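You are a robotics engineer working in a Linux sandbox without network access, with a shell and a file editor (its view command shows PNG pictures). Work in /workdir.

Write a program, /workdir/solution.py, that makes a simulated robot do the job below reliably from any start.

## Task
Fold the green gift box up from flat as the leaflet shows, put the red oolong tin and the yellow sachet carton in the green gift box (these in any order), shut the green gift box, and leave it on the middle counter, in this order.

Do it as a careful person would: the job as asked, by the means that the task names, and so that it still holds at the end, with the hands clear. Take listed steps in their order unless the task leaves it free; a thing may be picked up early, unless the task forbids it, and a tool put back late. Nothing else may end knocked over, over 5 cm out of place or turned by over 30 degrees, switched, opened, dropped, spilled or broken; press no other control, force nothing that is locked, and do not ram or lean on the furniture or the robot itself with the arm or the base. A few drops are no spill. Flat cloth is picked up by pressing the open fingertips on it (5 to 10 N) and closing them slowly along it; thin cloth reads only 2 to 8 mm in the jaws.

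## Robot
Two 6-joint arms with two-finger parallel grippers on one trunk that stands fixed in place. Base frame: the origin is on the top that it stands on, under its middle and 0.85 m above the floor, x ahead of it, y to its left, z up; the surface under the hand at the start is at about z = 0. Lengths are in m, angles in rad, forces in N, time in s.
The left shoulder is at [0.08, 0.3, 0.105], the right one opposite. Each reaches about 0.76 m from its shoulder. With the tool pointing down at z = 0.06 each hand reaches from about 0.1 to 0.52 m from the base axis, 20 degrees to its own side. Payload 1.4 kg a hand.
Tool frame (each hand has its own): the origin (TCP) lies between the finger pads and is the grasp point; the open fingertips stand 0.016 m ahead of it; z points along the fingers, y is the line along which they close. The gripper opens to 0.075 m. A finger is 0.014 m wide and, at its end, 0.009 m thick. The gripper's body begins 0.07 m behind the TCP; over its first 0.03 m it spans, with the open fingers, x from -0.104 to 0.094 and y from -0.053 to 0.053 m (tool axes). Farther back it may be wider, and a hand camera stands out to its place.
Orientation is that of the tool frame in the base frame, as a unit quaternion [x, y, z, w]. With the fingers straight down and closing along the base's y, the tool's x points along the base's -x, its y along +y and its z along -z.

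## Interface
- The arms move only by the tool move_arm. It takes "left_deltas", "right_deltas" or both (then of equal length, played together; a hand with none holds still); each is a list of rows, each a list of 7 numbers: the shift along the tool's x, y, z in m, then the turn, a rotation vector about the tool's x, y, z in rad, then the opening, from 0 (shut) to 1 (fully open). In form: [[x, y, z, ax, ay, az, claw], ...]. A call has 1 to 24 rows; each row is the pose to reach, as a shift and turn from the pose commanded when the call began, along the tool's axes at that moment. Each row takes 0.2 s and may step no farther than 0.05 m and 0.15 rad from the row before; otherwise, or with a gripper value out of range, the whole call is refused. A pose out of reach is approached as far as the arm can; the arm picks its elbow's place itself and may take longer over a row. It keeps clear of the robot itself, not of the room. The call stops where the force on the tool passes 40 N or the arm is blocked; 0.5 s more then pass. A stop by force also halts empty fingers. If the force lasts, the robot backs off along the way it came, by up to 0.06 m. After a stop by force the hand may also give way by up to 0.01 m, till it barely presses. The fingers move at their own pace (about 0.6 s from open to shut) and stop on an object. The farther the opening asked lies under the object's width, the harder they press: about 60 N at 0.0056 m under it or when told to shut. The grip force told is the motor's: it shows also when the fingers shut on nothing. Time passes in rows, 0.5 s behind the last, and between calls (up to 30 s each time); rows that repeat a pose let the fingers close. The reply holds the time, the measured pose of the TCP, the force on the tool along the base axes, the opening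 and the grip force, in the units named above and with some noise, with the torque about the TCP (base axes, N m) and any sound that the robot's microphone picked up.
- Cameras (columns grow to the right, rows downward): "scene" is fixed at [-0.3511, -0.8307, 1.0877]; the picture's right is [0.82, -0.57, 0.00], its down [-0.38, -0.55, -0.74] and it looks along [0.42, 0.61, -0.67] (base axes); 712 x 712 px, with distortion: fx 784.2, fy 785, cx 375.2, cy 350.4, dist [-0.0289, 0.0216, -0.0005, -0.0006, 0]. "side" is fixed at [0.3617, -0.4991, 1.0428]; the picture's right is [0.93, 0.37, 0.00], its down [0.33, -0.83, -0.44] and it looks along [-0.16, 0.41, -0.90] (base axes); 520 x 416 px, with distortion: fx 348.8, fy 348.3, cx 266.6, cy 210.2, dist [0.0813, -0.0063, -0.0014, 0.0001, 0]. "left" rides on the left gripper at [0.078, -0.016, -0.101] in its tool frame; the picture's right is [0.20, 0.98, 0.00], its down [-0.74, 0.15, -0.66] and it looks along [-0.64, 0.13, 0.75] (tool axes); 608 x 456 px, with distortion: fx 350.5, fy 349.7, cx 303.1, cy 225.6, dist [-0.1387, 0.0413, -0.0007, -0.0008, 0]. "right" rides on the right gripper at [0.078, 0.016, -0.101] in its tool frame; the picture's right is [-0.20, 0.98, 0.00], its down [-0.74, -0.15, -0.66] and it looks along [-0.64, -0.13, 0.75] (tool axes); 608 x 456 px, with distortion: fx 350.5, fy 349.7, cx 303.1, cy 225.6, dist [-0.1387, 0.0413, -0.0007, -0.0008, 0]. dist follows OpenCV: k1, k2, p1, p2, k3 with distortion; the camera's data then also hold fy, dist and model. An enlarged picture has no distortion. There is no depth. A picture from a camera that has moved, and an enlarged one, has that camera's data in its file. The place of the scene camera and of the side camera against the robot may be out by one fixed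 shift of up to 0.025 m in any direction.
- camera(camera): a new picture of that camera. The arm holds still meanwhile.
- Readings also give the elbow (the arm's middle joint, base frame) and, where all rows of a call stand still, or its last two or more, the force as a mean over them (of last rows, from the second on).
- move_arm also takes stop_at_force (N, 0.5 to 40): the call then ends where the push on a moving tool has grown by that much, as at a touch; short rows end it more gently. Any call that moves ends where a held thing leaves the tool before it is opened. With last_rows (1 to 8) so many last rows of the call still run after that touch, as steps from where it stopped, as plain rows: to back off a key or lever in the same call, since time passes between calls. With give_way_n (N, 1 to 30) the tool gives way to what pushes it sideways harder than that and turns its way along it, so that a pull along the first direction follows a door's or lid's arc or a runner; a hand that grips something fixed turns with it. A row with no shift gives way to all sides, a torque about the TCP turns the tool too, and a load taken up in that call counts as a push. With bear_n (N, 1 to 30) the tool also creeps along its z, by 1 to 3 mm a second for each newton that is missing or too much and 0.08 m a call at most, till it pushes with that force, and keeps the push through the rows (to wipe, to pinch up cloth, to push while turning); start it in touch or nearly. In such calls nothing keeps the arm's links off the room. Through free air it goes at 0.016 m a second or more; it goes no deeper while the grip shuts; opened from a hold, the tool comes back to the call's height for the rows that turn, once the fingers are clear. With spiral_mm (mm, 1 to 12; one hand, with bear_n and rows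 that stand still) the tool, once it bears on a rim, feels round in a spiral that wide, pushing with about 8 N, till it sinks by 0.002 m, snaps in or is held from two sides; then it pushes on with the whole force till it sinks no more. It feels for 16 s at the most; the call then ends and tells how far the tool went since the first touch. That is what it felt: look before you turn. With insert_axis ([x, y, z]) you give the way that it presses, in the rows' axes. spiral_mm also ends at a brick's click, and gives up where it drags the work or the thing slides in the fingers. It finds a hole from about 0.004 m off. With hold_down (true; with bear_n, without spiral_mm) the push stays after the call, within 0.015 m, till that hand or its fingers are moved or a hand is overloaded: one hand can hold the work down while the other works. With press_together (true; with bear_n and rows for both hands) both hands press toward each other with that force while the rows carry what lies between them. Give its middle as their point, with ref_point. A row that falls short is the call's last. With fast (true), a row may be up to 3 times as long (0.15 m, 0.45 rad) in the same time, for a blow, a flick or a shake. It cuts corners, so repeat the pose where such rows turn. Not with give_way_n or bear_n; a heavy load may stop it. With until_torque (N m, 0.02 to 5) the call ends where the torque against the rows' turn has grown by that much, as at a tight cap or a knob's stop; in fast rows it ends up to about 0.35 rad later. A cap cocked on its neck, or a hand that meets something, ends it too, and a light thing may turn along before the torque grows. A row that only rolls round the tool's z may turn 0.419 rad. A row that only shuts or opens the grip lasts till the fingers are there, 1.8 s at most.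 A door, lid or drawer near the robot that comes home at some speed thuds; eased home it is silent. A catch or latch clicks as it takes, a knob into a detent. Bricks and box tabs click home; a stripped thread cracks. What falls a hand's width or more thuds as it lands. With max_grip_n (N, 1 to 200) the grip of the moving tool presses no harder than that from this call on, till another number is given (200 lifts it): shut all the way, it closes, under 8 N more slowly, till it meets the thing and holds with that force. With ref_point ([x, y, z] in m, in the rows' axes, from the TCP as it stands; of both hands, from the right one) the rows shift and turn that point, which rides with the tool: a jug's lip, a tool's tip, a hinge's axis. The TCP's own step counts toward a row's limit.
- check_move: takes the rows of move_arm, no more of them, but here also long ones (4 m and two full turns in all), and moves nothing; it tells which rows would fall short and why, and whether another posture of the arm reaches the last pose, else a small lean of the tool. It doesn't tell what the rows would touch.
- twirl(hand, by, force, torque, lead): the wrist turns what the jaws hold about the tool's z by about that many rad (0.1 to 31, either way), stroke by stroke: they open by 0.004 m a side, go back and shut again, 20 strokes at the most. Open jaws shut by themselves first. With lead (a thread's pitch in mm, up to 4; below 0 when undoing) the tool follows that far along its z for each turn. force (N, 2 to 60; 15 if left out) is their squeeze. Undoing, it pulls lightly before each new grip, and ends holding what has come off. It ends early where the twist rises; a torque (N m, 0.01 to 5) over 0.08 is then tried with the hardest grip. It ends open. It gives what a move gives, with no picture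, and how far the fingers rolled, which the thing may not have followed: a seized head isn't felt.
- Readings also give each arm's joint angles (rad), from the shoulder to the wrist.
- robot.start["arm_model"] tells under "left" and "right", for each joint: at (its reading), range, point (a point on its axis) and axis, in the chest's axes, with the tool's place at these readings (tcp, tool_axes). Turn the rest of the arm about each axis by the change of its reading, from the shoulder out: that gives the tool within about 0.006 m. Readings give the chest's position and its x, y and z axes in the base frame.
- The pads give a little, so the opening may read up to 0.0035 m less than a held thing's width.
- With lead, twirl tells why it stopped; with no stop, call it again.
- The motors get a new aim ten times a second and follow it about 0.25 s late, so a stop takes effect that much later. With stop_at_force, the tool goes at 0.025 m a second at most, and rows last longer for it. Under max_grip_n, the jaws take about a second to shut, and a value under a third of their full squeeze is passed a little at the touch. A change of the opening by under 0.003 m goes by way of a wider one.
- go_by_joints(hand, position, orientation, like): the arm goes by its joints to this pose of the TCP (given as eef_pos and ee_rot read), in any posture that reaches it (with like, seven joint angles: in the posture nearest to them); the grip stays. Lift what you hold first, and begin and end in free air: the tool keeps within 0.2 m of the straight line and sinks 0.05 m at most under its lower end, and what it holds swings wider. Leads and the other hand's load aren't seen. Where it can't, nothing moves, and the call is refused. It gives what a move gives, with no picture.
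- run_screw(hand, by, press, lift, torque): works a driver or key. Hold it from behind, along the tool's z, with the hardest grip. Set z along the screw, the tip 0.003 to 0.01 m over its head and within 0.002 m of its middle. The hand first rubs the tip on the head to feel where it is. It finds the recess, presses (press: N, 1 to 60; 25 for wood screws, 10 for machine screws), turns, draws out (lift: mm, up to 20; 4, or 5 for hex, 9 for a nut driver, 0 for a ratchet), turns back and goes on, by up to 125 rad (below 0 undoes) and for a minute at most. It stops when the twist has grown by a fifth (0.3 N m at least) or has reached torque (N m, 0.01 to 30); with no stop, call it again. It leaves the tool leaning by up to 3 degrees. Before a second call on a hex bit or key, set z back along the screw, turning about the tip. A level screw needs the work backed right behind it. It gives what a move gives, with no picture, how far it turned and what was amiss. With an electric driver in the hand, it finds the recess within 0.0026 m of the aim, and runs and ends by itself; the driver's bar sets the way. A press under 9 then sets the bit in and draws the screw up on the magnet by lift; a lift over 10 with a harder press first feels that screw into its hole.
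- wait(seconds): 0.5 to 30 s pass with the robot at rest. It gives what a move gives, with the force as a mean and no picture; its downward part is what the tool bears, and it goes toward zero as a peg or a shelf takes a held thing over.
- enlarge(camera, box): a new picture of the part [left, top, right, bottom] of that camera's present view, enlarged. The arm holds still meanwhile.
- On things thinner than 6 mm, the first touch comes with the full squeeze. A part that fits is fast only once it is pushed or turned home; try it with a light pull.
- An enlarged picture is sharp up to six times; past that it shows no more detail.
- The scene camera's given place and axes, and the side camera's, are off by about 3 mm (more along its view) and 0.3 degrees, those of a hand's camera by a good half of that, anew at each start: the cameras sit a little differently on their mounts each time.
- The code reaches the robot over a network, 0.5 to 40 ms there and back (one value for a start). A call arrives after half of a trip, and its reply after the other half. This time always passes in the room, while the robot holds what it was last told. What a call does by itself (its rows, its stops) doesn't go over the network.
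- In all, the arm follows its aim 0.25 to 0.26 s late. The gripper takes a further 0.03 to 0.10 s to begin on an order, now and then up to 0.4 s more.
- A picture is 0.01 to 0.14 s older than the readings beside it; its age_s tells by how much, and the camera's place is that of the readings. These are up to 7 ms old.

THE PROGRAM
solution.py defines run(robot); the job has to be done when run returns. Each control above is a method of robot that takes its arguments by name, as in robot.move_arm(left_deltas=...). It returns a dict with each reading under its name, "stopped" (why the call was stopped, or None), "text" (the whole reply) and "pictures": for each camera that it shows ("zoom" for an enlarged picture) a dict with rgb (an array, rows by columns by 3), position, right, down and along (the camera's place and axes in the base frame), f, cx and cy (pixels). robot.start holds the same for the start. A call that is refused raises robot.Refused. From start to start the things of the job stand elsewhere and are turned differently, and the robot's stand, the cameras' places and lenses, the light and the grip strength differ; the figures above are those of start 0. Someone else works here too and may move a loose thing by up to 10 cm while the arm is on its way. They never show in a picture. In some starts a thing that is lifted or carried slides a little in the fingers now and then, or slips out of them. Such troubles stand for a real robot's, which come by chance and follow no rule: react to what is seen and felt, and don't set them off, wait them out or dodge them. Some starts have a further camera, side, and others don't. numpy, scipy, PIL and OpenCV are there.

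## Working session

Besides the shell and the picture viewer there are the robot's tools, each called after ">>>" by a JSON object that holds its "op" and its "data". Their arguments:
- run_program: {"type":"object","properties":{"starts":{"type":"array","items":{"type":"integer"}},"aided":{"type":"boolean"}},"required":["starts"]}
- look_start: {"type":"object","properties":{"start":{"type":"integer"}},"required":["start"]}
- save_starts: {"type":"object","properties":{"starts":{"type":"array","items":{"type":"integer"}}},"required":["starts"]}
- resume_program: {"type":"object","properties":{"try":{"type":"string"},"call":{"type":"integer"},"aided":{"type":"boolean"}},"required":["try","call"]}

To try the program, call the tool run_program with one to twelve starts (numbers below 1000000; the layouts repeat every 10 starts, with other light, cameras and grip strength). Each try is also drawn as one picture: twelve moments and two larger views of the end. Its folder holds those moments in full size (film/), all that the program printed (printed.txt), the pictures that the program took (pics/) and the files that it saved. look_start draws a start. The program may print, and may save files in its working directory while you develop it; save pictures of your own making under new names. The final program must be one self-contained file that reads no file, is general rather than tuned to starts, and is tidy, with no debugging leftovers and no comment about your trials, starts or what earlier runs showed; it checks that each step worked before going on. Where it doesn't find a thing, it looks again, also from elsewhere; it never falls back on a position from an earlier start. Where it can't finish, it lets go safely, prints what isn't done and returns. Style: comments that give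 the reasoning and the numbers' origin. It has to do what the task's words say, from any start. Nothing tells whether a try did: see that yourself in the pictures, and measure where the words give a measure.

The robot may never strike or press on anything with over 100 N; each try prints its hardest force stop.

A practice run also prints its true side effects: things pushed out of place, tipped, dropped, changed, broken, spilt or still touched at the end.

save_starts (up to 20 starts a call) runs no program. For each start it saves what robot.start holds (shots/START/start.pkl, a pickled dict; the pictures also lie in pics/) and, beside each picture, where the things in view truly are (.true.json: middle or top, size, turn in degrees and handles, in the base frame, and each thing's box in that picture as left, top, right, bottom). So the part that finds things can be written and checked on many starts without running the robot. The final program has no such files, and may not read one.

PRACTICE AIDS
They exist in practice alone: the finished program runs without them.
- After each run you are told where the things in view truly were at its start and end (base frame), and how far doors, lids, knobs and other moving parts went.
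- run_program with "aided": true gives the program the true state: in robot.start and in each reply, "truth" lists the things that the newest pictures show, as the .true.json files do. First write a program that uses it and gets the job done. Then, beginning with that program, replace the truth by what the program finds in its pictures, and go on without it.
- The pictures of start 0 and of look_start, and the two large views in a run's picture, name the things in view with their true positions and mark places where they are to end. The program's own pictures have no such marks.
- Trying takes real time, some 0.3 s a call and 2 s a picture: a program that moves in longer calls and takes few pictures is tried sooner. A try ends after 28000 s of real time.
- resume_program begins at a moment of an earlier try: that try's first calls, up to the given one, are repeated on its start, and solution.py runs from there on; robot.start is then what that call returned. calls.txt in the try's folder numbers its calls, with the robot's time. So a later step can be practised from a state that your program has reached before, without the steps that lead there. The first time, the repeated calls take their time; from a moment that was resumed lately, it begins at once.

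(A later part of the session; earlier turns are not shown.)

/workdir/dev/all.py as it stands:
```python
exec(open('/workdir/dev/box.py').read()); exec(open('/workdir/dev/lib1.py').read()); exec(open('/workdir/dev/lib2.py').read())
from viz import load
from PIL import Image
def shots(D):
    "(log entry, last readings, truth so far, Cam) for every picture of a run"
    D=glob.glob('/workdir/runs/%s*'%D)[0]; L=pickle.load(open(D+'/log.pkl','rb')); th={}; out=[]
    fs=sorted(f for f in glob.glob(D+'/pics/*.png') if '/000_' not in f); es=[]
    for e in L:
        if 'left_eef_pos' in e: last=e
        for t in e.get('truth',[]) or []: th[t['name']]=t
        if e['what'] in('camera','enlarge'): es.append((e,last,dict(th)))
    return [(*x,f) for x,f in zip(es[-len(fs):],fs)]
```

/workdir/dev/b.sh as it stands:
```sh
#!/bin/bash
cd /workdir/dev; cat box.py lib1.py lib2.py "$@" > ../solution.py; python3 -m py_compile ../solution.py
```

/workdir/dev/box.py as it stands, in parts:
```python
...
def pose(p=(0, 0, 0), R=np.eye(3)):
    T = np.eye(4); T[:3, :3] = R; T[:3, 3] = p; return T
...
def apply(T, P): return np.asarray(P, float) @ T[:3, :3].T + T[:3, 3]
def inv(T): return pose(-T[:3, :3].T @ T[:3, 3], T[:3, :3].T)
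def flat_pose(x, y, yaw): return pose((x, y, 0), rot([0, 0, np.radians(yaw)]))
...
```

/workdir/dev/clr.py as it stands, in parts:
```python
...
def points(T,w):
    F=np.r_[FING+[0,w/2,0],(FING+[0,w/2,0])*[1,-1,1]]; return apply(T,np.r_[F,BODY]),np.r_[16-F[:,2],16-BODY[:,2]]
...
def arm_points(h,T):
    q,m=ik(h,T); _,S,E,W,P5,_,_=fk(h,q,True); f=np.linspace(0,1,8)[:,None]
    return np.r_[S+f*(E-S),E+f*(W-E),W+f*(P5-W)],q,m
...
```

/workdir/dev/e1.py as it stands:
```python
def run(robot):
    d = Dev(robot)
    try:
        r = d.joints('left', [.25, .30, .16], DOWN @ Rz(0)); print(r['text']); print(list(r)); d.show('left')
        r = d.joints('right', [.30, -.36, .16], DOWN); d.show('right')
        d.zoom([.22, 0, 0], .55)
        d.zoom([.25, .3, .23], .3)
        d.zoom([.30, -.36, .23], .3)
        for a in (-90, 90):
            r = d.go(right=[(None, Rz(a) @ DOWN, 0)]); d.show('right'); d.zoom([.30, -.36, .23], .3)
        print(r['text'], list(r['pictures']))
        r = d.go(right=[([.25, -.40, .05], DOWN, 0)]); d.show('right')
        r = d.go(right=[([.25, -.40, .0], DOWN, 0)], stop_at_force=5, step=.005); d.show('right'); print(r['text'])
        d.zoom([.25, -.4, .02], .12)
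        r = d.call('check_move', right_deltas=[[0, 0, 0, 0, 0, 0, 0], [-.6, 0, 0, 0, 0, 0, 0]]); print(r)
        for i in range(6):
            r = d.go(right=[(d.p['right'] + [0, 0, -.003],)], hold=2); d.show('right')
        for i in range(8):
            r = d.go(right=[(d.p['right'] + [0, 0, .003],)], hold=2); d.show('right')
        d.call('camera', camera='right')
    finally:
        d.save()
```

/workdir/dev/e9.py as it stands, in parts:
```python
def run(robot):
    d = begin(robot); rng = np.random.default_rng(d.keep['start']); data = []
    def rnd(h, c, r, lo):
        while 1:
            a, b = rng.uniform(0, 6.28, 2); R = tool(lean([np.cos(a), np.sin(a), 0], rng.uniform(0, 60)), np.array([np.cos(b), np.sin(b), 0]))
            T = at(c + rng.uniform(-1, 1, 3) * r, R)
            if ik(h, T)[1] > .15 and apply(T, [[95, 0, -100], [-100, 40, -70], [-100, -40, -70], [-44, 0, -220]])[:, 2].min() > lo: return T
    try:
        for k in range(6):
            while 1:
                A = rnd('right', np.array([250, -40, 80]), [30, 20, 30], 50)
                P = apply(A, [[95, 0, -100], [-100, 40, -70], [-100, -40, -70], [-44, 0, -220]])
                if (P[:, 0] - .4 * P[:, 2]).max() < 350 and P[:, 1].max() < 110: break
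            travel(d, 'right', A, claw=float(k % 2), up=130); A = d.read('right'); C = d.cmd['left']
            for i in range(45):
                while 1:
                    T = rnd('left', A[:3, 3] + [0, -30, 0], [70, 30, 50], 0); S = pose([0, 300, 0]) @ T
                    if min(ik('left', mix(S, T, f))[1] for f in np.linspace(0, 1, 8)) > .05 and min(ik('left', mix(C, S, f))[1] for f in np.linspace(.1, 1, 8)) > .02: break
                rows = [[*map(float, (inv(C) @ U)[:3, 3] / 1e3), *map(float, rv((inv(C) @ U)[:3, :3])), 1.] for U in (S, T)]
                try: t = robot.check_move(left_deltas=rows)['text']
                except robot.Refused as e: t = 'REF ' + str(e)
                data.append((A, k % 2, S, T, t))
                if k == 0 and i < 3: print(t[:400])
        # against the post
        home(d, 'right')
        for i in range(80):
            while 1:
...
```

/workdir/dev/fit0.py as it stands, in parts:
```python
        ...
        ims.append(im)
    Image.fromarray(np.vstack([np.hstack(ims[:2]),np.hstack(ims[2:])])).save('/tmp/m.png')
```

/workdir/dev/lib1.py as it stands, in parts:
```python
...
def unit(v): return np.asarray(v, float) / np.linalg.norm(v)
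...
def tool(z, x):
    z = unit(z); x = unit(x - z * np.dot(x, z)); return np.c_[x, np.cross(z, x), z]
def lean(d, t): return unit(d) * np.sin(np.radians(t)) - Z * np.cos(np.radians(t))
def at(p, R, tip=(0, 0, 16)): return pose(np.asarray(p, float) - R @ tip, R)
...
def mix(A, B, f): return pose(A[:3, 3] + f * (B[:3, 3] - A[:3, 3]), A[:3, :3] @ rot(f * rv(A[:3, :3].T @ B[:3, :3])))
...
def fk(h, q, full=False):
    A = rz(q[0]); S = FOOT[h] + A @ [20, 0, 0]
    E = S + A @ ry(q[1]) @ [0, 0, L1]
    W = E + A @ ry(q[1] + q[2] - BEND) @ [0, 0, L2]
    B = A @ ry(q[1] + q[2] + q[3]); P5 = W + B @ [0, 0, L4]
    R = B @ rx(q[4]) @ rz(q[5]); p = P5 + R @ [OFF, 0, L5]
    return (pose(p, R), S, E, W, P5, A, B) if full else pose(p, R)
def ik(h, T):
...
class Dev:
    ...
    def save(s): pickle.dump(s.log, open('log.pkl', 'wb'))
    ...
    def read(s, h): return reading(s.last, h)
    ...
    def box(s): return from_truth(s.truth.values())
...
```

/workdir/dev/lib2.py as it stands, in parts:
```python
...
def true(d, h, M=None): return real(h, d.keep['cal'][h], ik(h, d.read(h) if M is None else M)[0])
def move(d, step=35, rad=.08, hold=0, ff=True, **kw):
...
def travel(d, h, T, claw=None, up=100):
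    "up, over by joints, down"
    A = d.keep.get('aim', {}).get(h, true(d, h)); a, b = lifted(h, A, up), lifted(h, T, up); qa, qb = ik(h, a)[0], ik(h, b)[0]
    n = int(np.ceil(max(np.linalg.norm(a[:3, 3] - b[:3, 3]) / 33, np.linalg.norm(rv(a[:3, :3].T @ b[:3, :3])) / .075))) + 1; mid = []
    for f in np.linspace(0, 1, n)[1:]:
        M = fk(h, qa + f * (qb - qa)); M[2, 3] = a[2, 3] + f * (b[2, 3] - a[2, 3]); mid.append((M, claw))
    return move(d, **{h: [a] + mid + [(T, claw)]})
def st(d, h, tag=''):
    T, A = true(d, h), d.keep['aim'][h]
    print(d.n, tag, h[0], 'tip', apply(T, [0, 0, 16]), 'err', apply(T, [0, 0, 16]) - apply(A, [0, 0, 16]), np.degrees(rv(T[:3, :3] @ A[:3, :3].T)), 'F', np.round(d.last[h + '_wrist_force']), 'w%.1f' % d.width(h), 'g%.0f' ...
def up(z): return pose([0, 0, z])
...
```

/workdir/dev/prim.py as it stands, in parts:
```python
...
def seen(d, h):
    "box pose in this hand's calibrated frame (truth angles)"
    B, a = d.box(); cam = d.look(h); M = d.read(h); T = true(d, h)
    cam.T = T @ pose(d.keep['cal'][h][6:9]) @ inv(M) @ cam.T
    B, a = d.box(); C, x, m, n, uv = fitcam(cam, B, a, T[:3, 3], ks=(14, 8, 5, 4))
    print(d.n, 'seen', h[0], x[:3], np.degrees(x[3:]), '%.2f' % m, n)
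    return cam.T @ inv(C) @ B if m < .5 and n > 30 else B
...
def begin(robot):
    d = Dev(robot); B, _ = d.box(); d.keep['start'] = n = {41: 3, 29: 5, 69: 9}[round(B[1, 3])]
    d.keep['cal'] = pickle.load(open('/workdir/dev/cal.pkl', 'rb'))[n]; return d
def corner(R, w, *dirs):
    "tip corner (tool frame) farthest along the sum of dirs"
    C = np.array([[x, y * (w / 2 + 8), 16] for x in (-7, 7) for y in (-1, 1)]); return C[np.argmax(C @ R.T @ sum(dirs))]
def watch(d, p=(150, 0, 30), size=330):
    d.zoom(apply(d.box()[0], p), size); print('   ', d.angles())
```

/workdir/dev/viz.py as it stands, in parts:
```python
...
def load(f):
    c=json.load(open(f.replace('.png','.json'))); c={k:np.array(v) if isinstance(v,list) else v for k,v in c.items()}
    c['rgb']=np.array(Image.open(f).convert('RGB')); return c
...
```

>>> {"op": "run_program", "data": {"starts": [9], "aided": true}}

```text
start 9: the program ran to its end; ended at 49 s after 360 calls; force stops 0; side effects: none; picture: runs/020_start9/film.png
truly, at the start (base frame, m): green gift box middle [0.133, 0.069, 0.002], turned -102.0 degrees; red oolong tin middle [0.289, 0.321, 0.009], turned 114.0 degrees; green gift box inside top [0.137, 0.068, 0.003], turned -102.0 degrees; yellow sachet carton middle [0.372, -0.156, 0.009], turned 23.0 degrees; middle counter top [0.23, 0.02, 0.0], turned -90.0 degrees; gift box leaflet middle [0.504, 0.117, 0.133], turned -90.0 degrees; green gift box left lid wing middle [0.311, 0.128, 0.002], turned to 0.0 degrees (shut 90.0, open 0.0); green gift box left back ear middle [0.233, 0.153, 0.002], turned to 0.0 degrees (shut 90.0, open 0.0); green gift box left inner wall middle [0.17, 0.246, 0.002], turned to -0.0 degrees (shut 90.0, open 0.0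); green gift box left wall top middle [0.163, 0.213, 0.002], turned to -0.0 degrees (shut 90.0, open 0.0); green gift box left outer wall middle [0.156, 0.18, 0.002], turned to -0.0 degrees (shut 90.0, open 0.0); green gift box right lid wing middle [0.273, -0.057, 0.002], turned to 0.0 degrees (shut 90.0, open 0.0); green gift box tuck flap middle [0.367, 0.02, 0.002], turned to -0.0 degrees (shut 90.0, open 0.0); green gift box lid middle [0.292, 0.035, 0.002], turned to -0.0 degrees (shut 90.0, open 0.0); green gift box back wall middle [0.213, 0.052, 0.002], turned to -0.0 degrees (shut 90.0, open 0.0); green gift box right back ear middle [0.191, -0.048, 0.002], turned to 0.0 degrees (shut 90.0, open 0.0)
truly, at the end (base frame, m): green gift box middle [0.133, 0.069, 0.002], turned -102.0 degrees; red oolong tin middle [0.289, 0.321, 0.009], turned 114.0 degrees; green gift box inside top [0.137, 0.068, 0.003], turned -102.0 degrees; yellow sachet carton middle [0.372, -0.156, 0.009], turned 23.0 degrees; middle counter top [0.23, 0.02, 0.0], turned -90.0 degrees; gift box leaflet middle [0.504, 0.117, 0.133], turned -90.0 degrees; green gift box left lid wing middle [0.311, 0.128, 0.002], turned to 0.0 degrees (shut 90.0, open 0.0); green gift box left back ear middle [0.233, 0.153, 0.002], turned to 0.0 degrees (shut 90.0, open 0.0); green gift box left inner wall middle [0.17, 0.246, 0.002], turned to -0.0 degrees (shut 90.0, open 0.0); green gift box right lid wing middle [0.273, -0.057, 0.002], turned to 0.0 degrees (shut 90.0, open 0.0); green gift box left wall top middle [0.163, 0.213, 0.002], turned to -0.0 degrees (shut 90.0, open 0.0); green gift box left outer wall middle [0.156, 0.18, 0.002], turned to -0.0 degrees (shut 90.0, open 0.0); green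 gift box right back ear middle [0.191, -0.048, 0.002], turned to 0.0 degrees (shut 90.0, open 0.0); green gift box right inner wall middle [0.096, -0.108, 0.002], turned to -0.0 degrees (shut 90.0, open 0.0); green gift box tuck flap middle [0.367, 0.02, 0.002], turned to -0.0 degrees (shut 90.0, open 0.0); green gift box lid middle [0.292, 0.035, 0.002], turned to -0.0 degrees (shut 90.0, open 0.0)
truly, parts that move: green gift box left lid wing turns from 90 (shut) to 0 (open) degrees: 0 at the start, 0 to 0 on the way, 0 at the end; green gift box left back ear turns from 90 (shut) to 0 (open) degrees: 0 at the start, 0 to 0 on the way, 0 at the end; green gift box left inner wall turns from 90 (shut) to 0 (open) degrees: -0 at the start, -0 to -0 on the way, -0 at the end; green gift box left wall top turns from 90 (shut) to 0 (open) degrees: -0 at the start, -0 to -0 on the way, -0 at the end; green gift box left outer wall turns from 90 (shut) to 0 (open) degrees: -0 at the start, -0 to -0 on the way, -0 at the end; green gift box right lid wing turns from 90 (shut) to 0 (open) degrees: 0 at the start, 0 to 0 on the way, 0 at the end; green gift box tuck flap turns from 90 (shut) to 0 (open) degrees: -0 at the start, -0 to -0 on the way, -0 at the end; green gift box lid turns from 90 (shut) to 0 (open) degrees: -0 at the start, -0 to -0 on the way, -0 at the end
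left hand would fall short: row 2 (row 2: the arm would meet the other arm; short by 0.15 m and 0.0 rad; no clear posture reaches the last pose from here)
left hand would fall short: row 1, 2 (row 1: the arm would meet the robot's body; short by 0.011 m and 0.087 rad; no clear posture reaches the last pose from here; it does with the tool turned by [0.087, -0.175, 0.175] rad about the base axes)
left hand would fall short: row 2 (row 2: the arm would meet the other arm; short by 0.073 m and 0.0 rad; no clear posture reaches the last pose from here; it does with the tool turned by [-0.436, 0.209, -0.209] rad about the base axes)
left hand would fall short: row 2 (row 2: the arm would meet the robot's body; short by 0.091 m and 0.0 rad; no clear posture reaches the last pose from here)
left hand would fall short: row 2 (row 2: the arm would meet the robot's body; short by 0.022 m and 0.0 rad; no clear posture reaches the last pose from here; it does with the tool turned by [-0.454, 0.244, -0.07] rad about the base axes)
```

```bash
cd /workdir/dev; cp ../runs/020_start9/self.pkl .; cat > self1.py <<'E'
from clr import *
import re
from scipy.spatial.distance import cdist
data=pickle.load(open('self.pkl','rb')); arm=[];post=[];free=[]
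for A,c,S,T,t in data:
    m=re.search(r'row 2 \(row 2: the arm would meet (.*?); short by ([\d.]+) m and 0.0 ',t)
    if m and 'row 1, 2' not in t:
        L=np.linalg.norm(T[:3,3]-S[:3,3]); Tb=mix(T,S,float(m[2])*1e3/L)
        if 'other' in m[1] and A is not None: arm.append((A,c,Tb))
        elif 'body' in m[1]: post.append(Tb)
    elif 'short' not in t: free.append((A,c,T))
print(len(arm),len(post),len(free))
if __name__=='__main__':
  o=[]
  for A,c,T in arm:
    Pa,_=points(A,75*c); Pb,_=points(T,75); D=cdist(Pa,Pb); i,j=np.unravel_index(D.argmin(),D.shape); o.append((D.min(),c,*apply(inv(A),Pa[i]),*apply(inv(T),Pb[j])))
  o=np.array(o); print(np.percentile(o[:,0],[0,10,25,50,75,90,100]),[np.median(o[o[:,1]==c,0]) for c in (0,1)]); print(o[np.argsort(o[:,0])][::8].round())
  o=[]
  for T in post:
    P,_=points(T,75); r=np.hypot(P[:,0],P[:,1]); o.append((r.min(),P[r.argmin(),2],*apply(inv(T),P[r.argmin()])))
  o=np.array(o); print(np.percentile(o[:,0],[0,10,25,50,75,90,100]));print(o[np.argsort(o[:,0])][::5].round())
E
python3 self1.py
```

```text
174 72 46
[ 0.5  1.2  3.1 22.7 48.5 67.3 92.8] [np.float64(11.512325597617167), np.float64(38.48251496056691)]
[[   0.    0.   -1.    0.   -9.  -17.   45.   -9.]
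 [   1.    0.  -62.  -18.  -44.  -60.   38.  -39.]
 [   1.    1.  -77.  -37.  -59.   -0.  -46.  -14.]
 [   2.    0.  -72.  -45.  -89.  -45.   38.  -54.]
 [   2.    0.  -52.   25.  -89.   -9.   38.    6.]
 [   3.    0. -102.  -25.  -70.  -50.  -37.  -34.]
 [   4.    0. -102.  -15.  -70.    7.  -56.  -44.]
 [   7.    0. -102.  -15.  -89.   64.  -30.  -87.]
 [  12.    0. -102.  -35.  -70.    7.  -46.   -9.]
 [  15.    1. -102.   45.  -89.    7.  -46.   16.]
 [  19.    0.  -42.  -45.  -70.  -30.  -59.  -54.]
 [  23.    1.  -46.  -59.  -59.    7.  -57.  -49.]
 [  30.    1. -102.   -5.  -89.    7.  -60.  -59.]
 [  33.    0. -102.  -45.  -70.   64.  -30. -115.]
 [  37.    1. -102.    5.  -89.    7.  -60.  -59.]
 [  39.    0. -102.  -45.  -89.   78.  -30.  -87.]
 [  48.    1. -102.  -25.  -89.    7.  -45.   16.]
 [  53.    1. -102.  -45.  -89.   78.  -30.  -87.]
 [  57.    0. -102.  -45.  -89. -100.  -38.  -59.]
 [  66.    1. -102.   -5.  -89. -100.  -60.  -59.]
 [  70.    0. -102.  -45.  -89. -102.   -5.  -89.]
 [  76.    1.  -74.    4. -178. -102.  -35.  -70.]]
[  0.8   6.9  14.4  30.1  45.4 105.  218.9]
[[   1.  153. -102.  -15.  -70.]
 [   4.  206.  -92.   15.  -70.]
 [   9.  193. -102.   -5.  -70.]
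 [  12.  155.  -69.  -60.  -59.]
 [  15.  150. -102.   -5.  -70.]
 [  19.  183.    7.  -59.  -54.]
 [  27.  155.    7.  -60.  -59.]
 [  30.   95. -100.  -60.  -59.]
 [  33.  240.  -35.  -29. -214.]
 [  36.   88.   -7.  -46.   16.]
 [  40.   92. -100.  -59.  -59.]
 [  46.  106.    7.  -60.  -59.]
 [  55.   91.    7.  -59.  -54.]
 [ 129.  148. -102.   45.  -89.]
 [ 170.  137. -100.  -59.  -59.]]
```

```bash
cd /workdir/dev; cat > self2.py <<'E'
from self1 import *
from scipy.optimize import least_squares
A=np.array([a[0] for a in arm]); Tb=np.array([a[2] for a in arm])
def link(h,Ts):
    o=[]
    for T in Ts:
        _,S,E,W,P5,_,_=fk(h,ik(h,T)[0],True); o.append([P5,W,(2*W+E)/3,(W+2*E)/3,(P5+W)/2])
    return np.array(o)
LA,LB=link('right',A),link('left',Tb); f=np.linspace(0,1,7)[:,None]
def sph(x,Ts,L,sg):
    c=x[2:].reshape(-1,7); P=np.concatenate([a[:3]*[1,sg,1]+f*(a[3:6]-a[:3])*[1,sg,1] for a in c]); r=np.repeat(c[:,6],7)
    return np.concatenate([np.einsum('nij,kj->nki',Ts[:,:3,:3],P)+Ts[:,None,:3,3],L],1),np.r_[r,x[0],x[0],x[1],x[1],x[0]]
def gap(x,k=None):
    a,r=sph(x,A,LA,-1); b,_=sph(x,Tb,LB,1); D=(np.linalg.norm(a[:,:,None]-b[:,None],axis=3)-r[:,None]-r).reshape(len(a),-1)
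    return D.min(1) if k is None else D.min(1)-k*np.log(np.exp(-(D-D.min(1)[:,None])/k).sum(1))
best=[]
for name,x0 in {'a':[-44,0,-160,-44,0,-70,50, -30,0,-60,0,0,0,25],'b':[-44,0,-160,-44,0,-70,50, -30,0,-60,0,0,0,25, 78,-16,-101,60,-10,-110,25],'c':[-44,0,-160,-44,0,-70,40, 0,0,-60,0,0,0,25, 78,-16,-101,0,0,-100,25,-44,-50,-70,-44,50,-70,30],'d':[0,0,-160,0,0,-30,50, 78,-16,-101,60,-10,-110,25,-44,0,-160,-44,0,-70,50]}.items():
    x=x0=np.r_[45,45,x0].astype(float)
    for k in (6,2,.5): x=least_squares(lambda x:np.r_[gap(x,k),(x-x0)/30],x,loss='soft_l1',f_scale=2,max_nfev=40).x
    g=gap(x); print(name,np.percentile(g,[2,10,25,50,75,90,98]),x[:2]); print(x[2:].reshape(-1,7).round())
E
timeout 500 python3 self2.py
```

```text
174 72 46
a [-44.2 -22.  -10.2   0.1   8.9  21.2  33.1] [29.9 11.2]
[[ -83.   23. -185.  -48.  -25. -118.   61.]
 [  -5.   30.  -78.  100.  -21. -118.   13.]]
b [-35.7 -19.4  -5.8  -0.3   6.1  16.4  32.5] [32.  10.9]
[[ -86.   23. -188.  -53.  -25. -128.   58.]
 [-106.  -46.  -39.   56.  -22.   56.    7.]
 [  73. -119. -135.  225.   32.  -55.  -38.]]
c [-12.1  -5.6  -2.2  -0.1   2.8   7.5  18. ] [28.4 24.2]
[[-195.  -26. -234.  -95.   -9.   -8.   11.]
 [-155.  109.  -46.   74.  -12.  -31.    8.]
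 [ 154.  -73. -103.  -42.   95. -127.    9.]
 [  -5. -138.  -71.   -1.  138.  -80.    9.]]
d [-43.  -18.   -5.3   0.1   5.2  18.4  33.5] [49.4 16.9]
[[  45.  -24. -170.   44.   51.  -41.   -7.]
 [  36. -140.  -99.  204.    7.  -89.  -34.]
 [ -90.   26. -184.  -56.  -31.  -94.   53.]]
```

```bash
cd /workdir/dev; cat > t.py <<'E'
from self1 import *
print(np.sort([round(300-np.linalg.norm(Tb[:3,3]-T[:3,3])) for (A,c,S,T,t) in data[:270] for m in [re.search(r'row 2 \(row 2: the arm would meet the other arm; short by ([\d.]+)',t)] if m for Tb in [pose([0,float(m[1])*1e3,0])@T]]))
ks={}
for A,c,T in arm:
    Pa,_=points(A,75*c); Pb,_=points(T,75); D=cdist(Pa,Pb); ks.setdefault(tuple(A[:3,3].round()),[A,[]])[1].append(D.min())
for k,(A,v) in ks.items(): print(k,A[:3,2],A[:3,0],np.sort(v).round().astype(int))
print(d if 0 else pickle.load(open('/workdir/shots/9/start.pkl','rb'))['arm_model']['left'])
E
python3 t.py
```

```text
174 72 46
[ -3  -2   0   0   4   5   5   8   9  11  16  16  18  18  18  20  20  23  28  29  29  32  33  33  35  39  42  42  43  44  45  46  47  48  49  49  50  52  52  53  53  54  54  55  56  56  60  60  60
  61  62  62  64  65  65  66  66  66  69  70  70  72  72  72  73  74  75  75  76  76  77  78  79  80  80  81  82  82  85  85  86  87  88  89  93  93  94  95  96  96  96  98  99 100 102 105 105 107
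 107 107 109 110 110 110 112 113 119 120 124 124 125 125 125 126 127 132 132 132 136 136 139 142 147 150 150 151 151 151 154 156 156 156 159 160 161 166 166 166 169 174 174 174 177 178 181 184 186
 192 194 197 198 200 206 210 213 217 221 222 224 226 227 230 242 243 243 249 251 251 258 275 276 277 281 285]
(np.float64(251.0), np.float64(-45.0), np.float64(72.0)) [-0.  -0.1 -1. ] [ 0.9 -0.5  0. ] [ 1  1  2  2  3  3  3  9 14 14 18 19 20 21 24 27 28 28 30 31 32 33 36 39 39 44 46 47 47 50 57 58 65 67 67 68 70 76 93]
(np.float64(271.0), np.float64(-26.0), np.float64(84.0)) [ 0.6 -0.4 -0.6] [-0.5 -0.9  0.1] [ 1  3 15 34 37 39 48 48 55 56 57 64 66 66 67 67 70 70 71 74 76 85]
(np.float64(242.0), np.float64(-44.0), np.float64(56.0)) [ 0.6  0.6 -0.5] [ 0.4 -0.8 -0.4] [ 0  1  1  1  1  1  1  1  1  2  2  2  3  3  3  5  7  8 16 18]
(np.float64(257.0), np.float64(-53.0), np.float64(86.0)) [ 0.7 -0.3 -0.6] [-0.3 -0.9  0. ] [ 1  3  4 15 18 19 22 26 26 30 31 33 33 34 37 37 49 52 52 52 58 62 75 75 77]
(np.float64(232.0), np.float64(-49.0), np.float64(111.0)) [ 0.3  0.  -0.9] [-0.2 -1.  -0.1] [ 1  1  1  1  1  2  2  2  2  2  2  2  3  4  4  5  5  6  6  7  7  7 10 12 13 14 15 19 22 23 27 32 33 34 34 38 39 40 41 49]
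(np.float64(234.0), np.float64(-61.0), np.float64(118.0)) [ 0.6 -0.1 -0.8] [ 0.3 -0.9  0.4] [ 1  1  1  1  1  1  2  4  8 10 12 13 17 18 23 38 38 39 53 54 54 54 56 62 68 71 74 80]
{'at': [0.00471, 0.43005, 0.0, 1.31406, 1.38963, 1.56382, 0.00506], 'range': [[-2.58309, 3.01942], [-1.53589, 2.05949], [0.0, 0.0], [0.03491, 3.05433], [-1.53589, 1.53589], [0.03491, 3.10669], [-2.05949, 2.05949]], 'point': [[0.06, 0.3, -0.0409], [0.08, 0.2999, 0.0], [0.08, 0.2999, 0.0], [0.1901, 0.2994, 0.24], [0.4418, 0.2982, 0.2568], [0.4818, 0.298, 0.1831], [0.4426, 0.2979, 0.1475]], 'axis': [[0.0, 0.0, -1.0], [0.0048, 1.0, 0.0], [0.0, 0.0, 0.0], [0.0048, 1.0, 0.0], [0.0048, 1.0, 0.0], [1.0, -0.0048, 0.0079], [-0.0078, 0.007, 0.9999]], 'slides': [False, False, False, False, False, False, False], 'tcp': [0.3996, 0.297, 0.0162], 'tool_axes': [[-1.0, -0.0003, -0.0078], [-0.0003, 1.0, -0.007], [0.0078, -0.007, -0.9999]]}
```

```bash
cd /workdir/dev; cat > self3.py <<'E'
from self1 import *
from scipy.optimize import least_squares
import sys
A=np.array([a[0] for a in arm]); Tb=np.array([a[2] for a in arm]); cl=np.array([a[1] for a in arm])
def sph(x,Ts,sg):
    c=x.reshape(-1,4); return np.einsum('nij,kj->nki',Ts[:,:3,:3],c[:,:3]*[1,sg,1])+Ts[:,None,:3,3],c[:,3]
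def gap(x,k=None):
    a,r=sph(x,A,1); b,_=sph(x,Tb,1); D=(np.linalg.norm(a[:,:,None]-b[:,None],axis=3)-r[:,None]-r).reshape(len(a),-1)
    return D.min(1) if k is None else D.min(1)-k*np.log(np.exp(-(D-D.min(1)[:,None])/k).sum(1))
rng=np.random.default_rng(0); out=[]
for it in range(30):
    K=5; x=x0=np.c_[rng.normal([-20,0,-80],[60,60,50],(K,3)),np.full(K,35)].ravel()
    for k in (8,3,1): x=least_squares(lambda x:np.r_[gap(x,k),(x-x0)/30],x,loss='soft_l1',f_scale=3,max_nfev=25,bounds=(np.tile([-300,-300,-300,5],K),np.tile([300,300,300,120],K))).x
    g=gap(x); out.append((np.mean(abs(g)),x,g))
for m,x,g in sorted(out,key=lambda o:o[0])[:4]: print(round(m,1),np.percentile(g,[2,10,25,50,75,90,98]),x.reshape(-1,4).round().tolist())
E
timeout 550 python3 self3.py
```

```text
174 72 46
8.4 [-27.8 -15.7  -6.7  -0.    5.7  12.   22.9] [[-61.0, 52.0, -82.0, 41.0], [88.0, 39.0, -97.0, 39.0], [-128.0, -68.0, -120.0, 25.0], [-159.0, -12.0, -194.0, 23.0], [-31.0, -73.0, -73.0, 22.0]]
8.5 [-27.7 -15.2  -6.4   0.4   6.   11.5  21.7] [[112.0, -4.0, -117.0, 19.0], [-110.0, -34.0, -65.0, 14.0], [-7.0, -66.0, -59.0, 23.0], [-79.0, 70.0, -43.0, 26.0], [-68.0, -12.0, -189.0, 69.0]]
8.6 [-24.5 -13.6  -5.5  -0.2   5.5  14.1  27.7] [[-124.0, -84.0, -56.0, 20.0], [-126.0, -18.0, -146.0, 22.0], [50.0, -44.0, -54.0, 25.0], [-21.0, -95.0, -107.0, 22.0], [-88.0, 61.0, -69.0, 32.0]]
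9.3 [-26.1 -16.1  -5.3  -0.4   6.   18.6  28.8] [[-48.0, -60.0, 15.0, 18.0], [-36.0, 11.0, -84.0, 44.0], [-153.0, 28.0, -107.0, 25.0], [-109.0, -122.0, -186.0, 32.0], [127.0, -53.0, -23.0, 28.0]]
```

```bash
cd /workdir/dev; cat > self4.py <<'E'
from self1 import *
from scipy.optimize import least_squares
A=np.array([a[0] for a in arm]); Tb=np.array([a[2] for a in arm]); cl=np.array([a[1] for a in arm])
Rel=np.array([inv(a)@b for a,b in zip(A,Tb)])
def segd(p,u,q,v):
    w=p-q; a=(u*u).sum(-1)+1e-9; b=(u*v).sum(-1); c=(v*v).sum(-1)+1e-9; d=(u*w).sum(-1); e=(v*w).sum(-1)
    s=np.clip((b*e-c*d)/(a*c-b*b+1e-6),0,1); t=np.clip((b*s+e)/c,0,1); s=np.clip((b*t-d)/a,0,1)
    return np.linalg.norm(w+s[...,None]*u-t[...,None]*v,axis=-1)
def links(h,Ts):
    o=[]
    for T in Ts:
        _,S,E,W,P5,_,_=fk(h,ik(h,T)[0],True); o.append([[P5,W],[W,E]])
    return np.array(o)
LA,LB=links('right',A),links('left',Tb)
def caps(x,Ts,L):
    c=x[2:].reshape(-1,7); P=np.einsum('nij,kmj->nkmi',Ts[:,:3,:3],c[:,:6].reshape(-1,2,3))+Ts[:,None,None,:3,3]
    return np.concatenate([P,L],1),np.r_[c[:,6],x[:2]]
def gap(x,k=None):
    a,r=caps(x,A,LA); b,_=caps(x,Tb,LB); D=(segd(a[:,:,None,0],(a[:,:,1]-a[:,:,0])[:,:,None],b[:,None,:,0],(b[:,:,1]-b[:,:,0])[:,None])-r[:,None]-r).reshape(len(a),-1)
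    return D.min(1) if k is None else D.min(1)-k*np.log(np.exp(-(D-D.min(1)[:,None])/k).sum(1))
rng=np.random.default_rng(0); out=[]
for it in range(60):
    K=2+it%2; x=x0=np.r_[35,35,np.c_[rng.normal([-20,0,-80]*2,[70,70,50]*2,(K,6)),np.full(K,30)].ravel()]
    for k in (8,3,.5): x=least_squares(lambda x:np.r_[gap(x,k),(x-x0)/60],x,loss='soft_l1',f_scale=3,max_nfev=25).x
    g=gap(x); out.append((np.mean(abs(g)),x,g))
for m,x,g in sorted(out,key=lambda o:o[0])[:6]: print(round(m,1),np.percentile(g,[2,10,25,50,75,90,98]),x[:2],x[2:].reshape(-1,7).round().astype(int).tolist())
E
timeout 550 python3 self4.py
```

```text
174 72 46
4.0 [-6.8 -5.2 -3.  -0.1  3.2  6.6 15.3] [14.2  9.5] [[-243, 5, -191, 143, -162, 5, 4], [-196, 193, -133, 193, -149, -42, 3], [34, 11, -143, -490, -161, 301, 4]]
4.4 [-6.9 -5.1 -2.9 -0.2  2.9 10.  21.7] [19.  22.4] [[0, -134, 259, -70, 140, -283, 4], [-405, 349, -34, 189, -328, -21, 3], [-168, -137, -93, 225, -33, 201, 4]]
4.5 [-6.8 -5.2 -3.2 -0.2  4.   8.5 18.2] [6.3 1.2] [[104, -104, 14, -307, -50, -45, 4], [152, 263, -125, -293, -209, -95, 3], [-341, 81, -143, 201, -68, 47, 4]]
4.5 [-7.8 -6.2 -3.6  0.1  3.   9.5 18. ] [11.1  0.9] [[29, 141, -121, -24, -247, -74, 3], [-234, -65, -225, 208, -75, -57, 3], [-63, -143, -84, -202, 177, -144, 6]]
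4.7 [-8.7 -6.1 -3.3 -0.2  3.2  9.1 17.2] [19.4 32.4] [[-11, -141, -125, -253, 135, -55, 5], [-175, -81, -42, 147, -55, -53, 2], [-126, 158, -92, 77, -194, 6, 5]]
4.9 [-10.8  -6.3  -2.9  -0.1   3.4   8.2  20.3] [ 9.  34.6] [[-194, 82, -270, 16, -156, -73, 3], [-129, 177, -146, -181, -117, -87, 3], [-189, 46, -72, 136, -156, -57, 6]]
```

```bash
cd /workdir/dev; cat > t.py <<'E'
exec(open('self4.py').read().split('rng=')[0])
def seg(Ts,p,q): a=Ts[:,:3,:3]@p+Ts[:,:3,3]; return a,Ts[:,:3,:3]@(np.array(q,float)-p)
for nm,p,q in (('axis',[0,0,0],[0,0,-166]),('tcp-p5',[0,0,0],[-44,0,-166]),('wr',[-44,0,-60],[-44,0,-166]),('tcp',[0,0,0],[0,0,-1]),('cam',[78,0,-101],[78,0,-100]),('x',[-100,0,-80],[90,0,-80])):
    p=np.array(p,float); print(nm,np.percentile(segd(*seg(A,p,q),*seg(Tb,p,q)),[0,2,5,10,25,50,75,90,100]))
for i in (0,1):
  for j in (0,1): print('link',i,j,np.percentile(segd(LA[:,i,0],LA[:,i,1]-LA[:,i,0],LB[:,j,0],LB[:,j,1]-LB[:,j,0]),[0,2,5,10,25,50,75,90,100]))
import matplotlib; matplotlib.use('Agg'); import matplotlib.pyplot as plt
fig,ax=plt.subplots(4,4,figsize=(14,12)); g=[]
for a,c,T in arm: g.append(cdist(points(a,75*c)[0],points(T,75)[0]).min())
o=np.argsort(g); pick=list(o[-12::3])+list(o[:12:3])
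for k,i in enumerate(pick):
    for T,h,c,w in ((A[i],'right','r',75*cl[i]),(Tb[i],'left','b',75)):
        P=np.r_[points(T,w)[0],arm_points(h,T)[0]]
        for m,(u,v) in enumerate(((1,0),(1,2))):
            x=ax[k//4*2+m,k%4]; x.plot(P[:,u],P[:,v],c+'.',ms=1.5); x.set_aspect(1); x.set_xlim(350,-350); x.set_title('%.0f'%g[i])
plt.tight_layout(); plt.savefig('/tmp/m.png',dpi=70)
E
python3 t.py
```

```text
174 72 46
axis [  2.5  27.4  50.6  74.8 124.6 178.  208.  231.1 267. ]
tcp-p5 [  1.6  17.5  47.9  73.  114.4 155.5 177.5 187.7 226.8]
wr [ 38.   51.4  66.7  89.1 123.8 148.3 172.  189.2 245.5]
tcp [  8.6  32.7  54.4  76.  127.5 187.7 219.6 255.6 297.8]
cam [114.  164.4 194.1 206.4 241.6 285.4 340.1 384.1 423. ]
x [  0.4  14.5  26.2  41.7  64.9  95.5 117.7 138.9 192.9]
link 0 0 [106.6 114.2 132.1 148.4 161.7 176.7 192.6 219.5 256.7]
link 0 1 [ 97.3 119.  139.3 154.  175.9 194.5 216.6 234.3 273.7]
link 1 0 [106.6 117.5 137.8 150.1 170.3 189.2 208.9 228.8 277.1]
link 1 1 [ 97.3 125.9 139.6 154.  180.4 200.7 224.1 243.6 309.8]Traceback (most recent call last):
  File "/workdir/dev/t.py", line 7, in <module>
    import matplotlib; matplotlib.use('Agg'); import matplotlib.pyplot as plt
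    ^^^^^^^^^^^^^^^^^
ModuleNotFoundError: No module named 'matplotlib'
```

```bash
cd /workdir/dev; python3 - <<'E'
s=open('e9.py').read()
s=s.replace("for U in (S, T)]","for U in [mix(S, T, f) for f in np.linspace(0, 1, 24)]]").replace("pose([0, 300, 0])","pose([0, 276, 0])").replace("[70, 30, 50]","[90, 30, 50]").replace("range(6)","range(8)").replace("range(45)","range(35)").replace("A[:3, 3] + [0, -30, 0]","A[:3, 3] + [0, 10, 0]")
open('e9.py','w').write(s)
E
./b.sh prim.py e9.py
```

```text
(no output)
```

>>> {"op": "run_program", "data": {"starts": [9], "aided": true}}

```text
start 9: the program ran to its end; ended at 68 s after 375 calls; force stops 0; side effects: none; picture: runs/021_start9/film.png
truly, at the start (base frame, m): green gift box middle [0.133, 0.069, 0.002], turned -102.0 degrees; red oolong tin middle [0.289, 0.321, 0.009], turned 114.0 degrees; green gift box inside top [0.137, 0.068, 0.003], turned -102.0 degrees; yellow sachet carton middle [0.372, -0.156, 0.009], turned 23.0 degrees; middle counter top [0.23, 0.02, 0.0], turned -90.0 degrees; gift box leaflet middle [0.504, 0.117, 0.133], turned -90.0 degrees; green gift box left lid wing middle [0.311, 0.128, 0.002], turned to 0.0 degrees (shut 90.0, open 0.0); green gift box left back ear middle [0.233, 0.153, 0.002], turned to 0.0 degrees (shut 90.0, open 0.0); green gift box left inner wall middle [0.17, 0.246, 0.002], turned to -0.0 degrees (shut 90.0, open 0.0); green gift box left wall top middle [0.163, 0.213, 0.002], turned to -0.0 degrees (shut 90.0, open 0.0); green gift box left outer wall middle [0.156, 0.18, 0.002], turned to -0.0 degrees (shut 90.0, open 0.0); green gift box right lid wing middle [0.273, -0.057, 0.002], turned to 0.0 degrees (shut 90.0, open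 0.0); green gift box tuck flap middle [0.367, 0.02, 0.002], turned to -0.0 degrees (shut 90.0, open 0.0); green gift box lid middle [0.292, 0.035, 0.002], turned to -0.0 degrees (shut 90.0, open 0.0); green gift box back wall middle [0.213, 0.052, 0.002], turned to -0.0 degrees (shut 90.0, open 0.0); green gift box right back ear middle [0.191, -0.048, 0.002], turned to 0.0 degrees (shut 90.0, open 0.0)
truly, at the end (base frame, m): green gift box middle [0.133, 0.069, 0.002], turned -102.0 degrees; red oolong tin middle [0.289, 0.321, 0.009], turned 114.0 degrees; green gift box inside top [0.137, 0.068, 0.003], turned -102.0 degrees; yellow sachet carton middle [0.372, -0.156, 0.009], turned 23.0 degrees; middle counter top [0.23, 0.02, 0.0], turned -90.0 degrees; gift box leaflet middle [0.504, 0.117, 0.133], turned -90.0 degrees; green gift box left lid wing middle [0.311, 0.128, 0.002], turned to 0.0 degrees (shut 90.0, open 0.0); green gift box left back ear middle [0.233, 0.153, 0.002], turned to 0.0 degrees (shut 90.0, open 0.0); green gift box left inner wall middle [0.17, 0.246, 0.002], turned to -0.0 degrees (shut 90.0, open 0.0); green gift box right lid wing middle [0.273, -0.057, 0.002], turned to 0.0 degrees (shut 90.0, open 0.0); green gift box left wall top middle [0.163, 0.213, 0.002], turned to -0.0 degrees (shut 90.0, open 0.0); green gift box left outer wall middle [0.156, 0.18, 0.002], turned to -0.0 degrees (shut 90.0, open 0.0); green gift box right back ear middle [0.191, -0.048, 0.002], turned to 0.0 degrees (shut 90.0, open 0.0); green gift box right inner wall middle [0.096, -0.108, 0.002], turned to -0.0 degrees (shut 90.0, open 0.0); green gift box tuck flap middle [0.367, 0.02, 0.002], turned to -0.0 degrees (shut 90.0, open 0.0); green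 gift box lid middle [0.292, 0.035, 0.002], turned to -0.0 degrees (shut 90.0, open 0.0)
truly, parts that move: green gift box left lid wing turns from 90 (shut) to 0 (open) degrees: 0 at the start, 0 to 0 on the way, 0 at the end; green gift box left back ear turns from 90 (shut) to 0 (open) degrees: 0 at the start, 0 to 0 on the way, 0 at the end; green gift box left inner wall turns from 90 (shut) to 0 (open) degrees: -0 at the start, -0 to -0 on the way, -0 at the end; green gift box left wall top turns from 90 (shut) to 0 (open) degrees: -0 at the start, -0 to -0 on the way, -0 at the end; green gift box left outer wall turns from 90 (shut) to 0 (open) degrees: -0 at the start, -0 to -0 on the way, -0 at the end; green gift box right lid wing turns from 90 (shut) to 0 (open) degrees: 0 at the start, 0 to 0 on the way, 0 at the end; green gift box tuck flap turns from 90 (shut) to 0 (open) degrees: -0 at the start, -0 to -0 on the way, -0 at the end; green gift box lid turns from 90 (shut) to 0 (open) degrees: -0 at the start, -0 to -0 on the way, -0 at the end
left hand would fall short: row 15, 16, 17, 18, 19, 20, 21, 22, 23, 24 (row 15: the arm would meet the other arm; short by 0.007 m and 0.0 rad; no clear posture reaches the last pose from here)
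left hand would fall short: row 1, 2, 3, 4, 5 (row 1: the arm would meet the robot's body; short by 0.031 m and 0.244 rad; another posture of the arm reaches the last pose)
left hand would fall short: row 22, 23, 24 (row 22: the arm would meet the other arm; short by 0.007 m and 0.0 rad; no clear posture reaches the last pose from here; it does with the tool turned by [-0.262, -0.052, 0.0] rad about the base axes)
left hand would fall short: row 19, 20, 21, 22, 23, 24 (row 19: the arm would meet the robot's body; short by 0.012 m and 0.0 rad; no clear posture reaches the last pose from here; it does with the tool turned by [-0.419, -0.297, -0.105] rad about the base axes)
left hand would fall short: row 16, 17, 18, 19, 20, 21, 22, 23, 24 (row 16: the arm would meet the robot's body; short by 0.007 m and 0.0 rad; no clear posture reaches the last pose from here)
```

```bash
cd /workdir/dev; cp ../runs/021_start9/self.pkl self2.pkl; cat > self1.py <<'E'
from clr import *
import re
from scipy.spatial.distance import cdist
data=pickle.load(open('self2.pkl','rb')); arm=[];post=[];free=[];rowl=[]
for A,c,S,T,t in data:
    m=re.search(r'\(row (\d+): the arm would meet (.*?); short by ([\d.]+) m and 0.0 ',t)
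    if m and int(m[1])>1:
        L=np.linalg.norm(T[:3,3]-S[:3,3]); Tb=mix(S,T,(int(m[1])-1)/23-float(m[3])*1e3/L)
        if 'other' in m[2] and A is not None: arm.append((A,c,Tb)); rowl.append(t[28:t.find('(')])
        elif 'body' in m[2]: post.append(Tb)
    elif 'short' not in t: free.append((A,c,T))
print(len(arm),len(post),len(free))
if __name__=='__main__':
  o=[]
  for A,c,T in arm:
    Pa,_=points(A,75*c); Pb,_=points(T,75); D=cdist(Pa,Pb); i,j=np.unravel_index(D.argmin(),D.shape); o.append((D.min(),c,*apply(inv(A),Pa[i]),*apply(inv(T),Pb[j])))
  o=np.array(o); print(np.percentile(o[:,0],[0,10,25,50,75,90,100]),[np.median(o[o[:,1]==c,0]) for c in (0,1)])
  k=np.argsort(o[:,0])
  for i in list(k[:40:8])+list(k[-20::3]): print(o[i].round(),rowl[i])
E
python3 self1.py; python3 self3.py
```

```text
200 75 37
[ 0.2  1.1  2.  10.  31.2 54.7 95. ] [np.float64(18.786508548839873), np.float64(3.197067994632899)]
[  0.   1. -92. -45. -89.   8. -35. -70.] row 23, 24 
[   1.    1. -102.   35.  -70.  -72.  -38.  -49.] row 16, 17, 18, 19, 20, 21, 22, 23, 24 
[  1.   1. -32.  -5. -70.   7. -56. -44.] row 24 
[  1.   1. -42.  -5. -70. -80. -57. -49.] row 23, 24 
[   1.    1. -102.   45.  -70.  -38.   54.  -39.] row 15, 16, 17, 18, 19, 20, 21, 22, 23, 24 
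[  56.    1.  -62.   59.  -59. -100.  -60.  -59.] row 9, 10, 11, 12, 13, 14, 15, 16, 17, 18, 19, 20, 21, 22, 23, 24 
[  58.    1. -102.   45.  -89.  -83.  -59.  -54.] row 10, 11, 12, 13, 14, 15, 16, 17, 18, 19, 20, 21, 22, 23, 24 
[  60.    0.   78.   30.  -87. -102.   45.  -89.] row 10, 11, 12, 13, 14, 15, 16, 17, 18, 19, 20, 21, 22, 23, 24 
[ 64.   1. -30. -46. -14. -85.  59. -59.] row 9, 10, 11, 12, 13, 14, 15, 16, 17, 18, 19, 20, 21, 22, 23, 24 
[  66.    0. -102.  -45.  -70.  -68.   18. -178.] row 3, 4, 5, 6, 7, 8, 9, 10, 11, 12, 13, 14, 15, 16, 17, 18, 19, 20, 21, 22, 23, 24 
[  70.    0. -102.  -45.  -89. -102.   -5.  -89.] row 5, 6, 7, 8, 9, 10, 11, 12, 13, 14, 15, 16, 17, 18, 19, 20, 21, 22, 23, 24 
[  77.    0.   92.   30. -115.  -56.   27. -190.] row 6, 7, 8, 9, 10, 11, 12, 13, 14, 15, 16, 17, 18, 19, 20, 21, 22, 23, 24 
200 75 37
7.7 [-27.2 -13.2  -4.5  -0.2   5.9  11.7  19.9] [[-72.0, -82.0, -16.0, 19.0], [0.0, 109.0, -9.0, 22.0], [-53.0, -5.0, -182.0, 80.0], [-73.0, 64.0, -23.0, 21.0], [48.0, -71.0, -34.0, 23.0]]
7.7 [-27.9 -11.9  -5.2  -0.2   5.   12.2  19.2] [[31.0, -51.0, -53.0, 23.0], [-80.0, -63.0, -52.0, 14.0], [-51.0, -4.0, -184.0, 81.0], [74.0, 72.0, -35.0, 26.0], [-176.0, 195.0, -33.0, 26.0]]
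7.8 [-20.5 -12.4  -5.7   0.1   5.5  11.8  32.1] [[71.0, 56.0, -104.0, 27.0], [-130.0, 71.0, -110.0, 27.0], [-42.0, 6.0, -156.0, 31.0], [1.0, -109.0, -157.0, 20.0], [-89.0, -95.0, -97.0, 30.0]]
8.3 [-24.8 -13.8  -5.3  -0.    5.8  13.5  24.1] [[-93.0, -99.0, -110.0, 33.0], [-135.0, 71.0, -118.0, 27.0], [-39.0, 6.0, -155.0, 27.0], [29.0, -114.0, -72.0, 27.0], [128.0, 93.0, -72.0, 31.0]]
```

```bash
cd /workdir/dev; cat > t.py <<'E'
from self1 import *
import clr
def parts(h,T,w):
    q=ik(h,T)[0]; _,S,E,W,P5,A,Bm=fk(h,q,True); f=np.linspace(0,1,9)[:,None]; ap=lambda a,b:apply(T,np.array(a)+f*(np.array(b,float)-a))
    return dict(tip=ap([0,0,16],[0,0,-70]),mot=ap([-44,0,-80],[-44,0,-166]),cam=ap([78,0,-101],[78,0,-101]),r1=ap([-5,-45,-80],[-5,45,-80]),r2=ap([-83,-45,-80],[-83,45,-80]),l4=W+f*(P5-W),fore=E+f*(W-E),up=S+f*(E-S))
G={}
for A,c,T in arm:
    a,b=parts('right',A,75*c),parts('left',T,75)
    for k in a:
        for l in b: G.setdefault((k,l),[]).append(cdist(a[k],b[l]).min())
for k,v in G.items():
    p=np.percentile(v,[0,2,5,10,20,35])
    if p[2]<150: print(k,p.round())
E
python3 t.py
```

```text
200 75 37
('tip', 'tip') [  7.  24.  47.  70.  90. 114.]
('tip', 'mot') [ 59.  81.  95. 109. 124. 140.]
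('tip', 'cam') [ 44.  77.  88. 110. 141. 176.]
('tip', 'r1') [ 44.  62.  69.  85. 101. 121.]
('tip', 'r2') [ 36.  56.  66.  75.  90. 112.]
('mot', 'tip') [ 44.  61.  81.  89. 111. 125.]
('mot', 'mot') [ 48.  80.  86. 102. 117. 133.]
('mot', 'cam') [ 27.  47.  61.  82. 114. 162.]
('mot', 'r1') [ 16.  33.  60.  74.  89. 105.]
('mot', 'r2') [37. 46. 54. 66. 82. 95.]
('mot', 'l4') [104. 111. 136. 142. 153. 159.]
('cam', 'tip') [ 87. 103. 126. 140. 156. 179.]
('cam', 'mot') [ 41.  98. 108. 130. 166. 190.]
('cam', 'cam') [ 61.  96. 116. 148. 180. 217.]
('cam', 'r1') [ 60.  88. 102. 116. 140. 163.]
('cam', 'r2') [ 10.  56.  72.  94. 133. 159.]
('cam', 'l4') [ 83. 110. 126. 155. 198. 228.]
('r1', 'tip') [ 41.  51.  63.  73.  88. 108.]
('r1', 'mot') [ 38.  56.  71.  79.  92. 112.]
('r1', 'cam') [ 26.  51.  74.  91. 118. 153.]
('r1', 'r1') [19. 29. 43. 57. 73. 87.]
('r1', 'r2') [11. 26. 41. 49. 63. 84.]
('r1', 'l4') [ 94. 109. 120. 124. 142. 157.]
('r2', 'tip') [20. 35. 44. 56. 76. 96.]
('r2', 'mot') [12. 36. 47. 60. 81. 96.]
('r2', 'cam') [  8.  17.  32.  49.  83. 127.]
('r2', 'r1') [10. 12. 19. 41. 59. 76.]
('r2', 'r2') [ 9. 14. 21. 35. 54. 72.]
('r2', 'l4') [ 66.  78.  90. 101. 107. 121.]
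('r2', 'fore') [ 94. 131. 141. 148. 157. 173.]
('l4', 'tip') [116. 125. 132. 140. 155. 168.]
('l4', 'mot') [108. 111. 131. 137. 149. 157.]
('l4', 'cam') [ 71.  83. 104. 113. 131. 182.]
('l4', 'r1') [ 78.  89.  97. 105. 117. 138.]
('l4', 'r2') [ 62.  79.  91.  96. 109. 122.]
('l4', 'l4') [111. 120. 147. 153. 157. 162.]
('fore', 'r2') [106. 129. 139. 149. 161. 174.]
```

```bash
cd /workdir/dev
cat > e10.py <<'E'
def drag(d, h, to, trail, bear, press):
    B = d.box()[0]; spot = [35, 0, 3]; v = apply(to, spot) - apply(B, spot); v = unit(v)
    R = min((tool(lean(-v, trail), s * v) for s in (1, -1)), key=lambda R: -ik(h, at(apply(B, spot), R))[1])
    T = at(apply(B, spot), R, corner(R, 75, -Z) * [1, 0, 1]); G = inv(B) @ T
    travel(d, h, up(15) @ T, 1); B2 = seen(d, h); dz = apply(B2, spot)[2] - 3
    move(d, step=4, **{h: [up(dz - press) @ T]}); st(d, h, 'press'); kw = dict(bear_n=bear) if bear else {}
    move(d, step=8, rad=.03, hold=2, **{h: [up(dz - press) @ to @ G]}, **kw); st(d, h, 'slid')
    A = true(d, h); move(d, **{h: [up(3) @ A, up(50) @ A]}); watch(d)
def run(robot):
    d = begin(robot); s = d.keep['start']
    try:
        for k in range(2): drag(d, 'right', flat_pose(95, 125, 0), *{3: (0, 3, 1), 5: (20, 0, 1.5), 9: (20, 3, 1)}[s])
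    finally:
        d.save()
E
./b.sh prim.py e10.py
```

```text
(no output)
```

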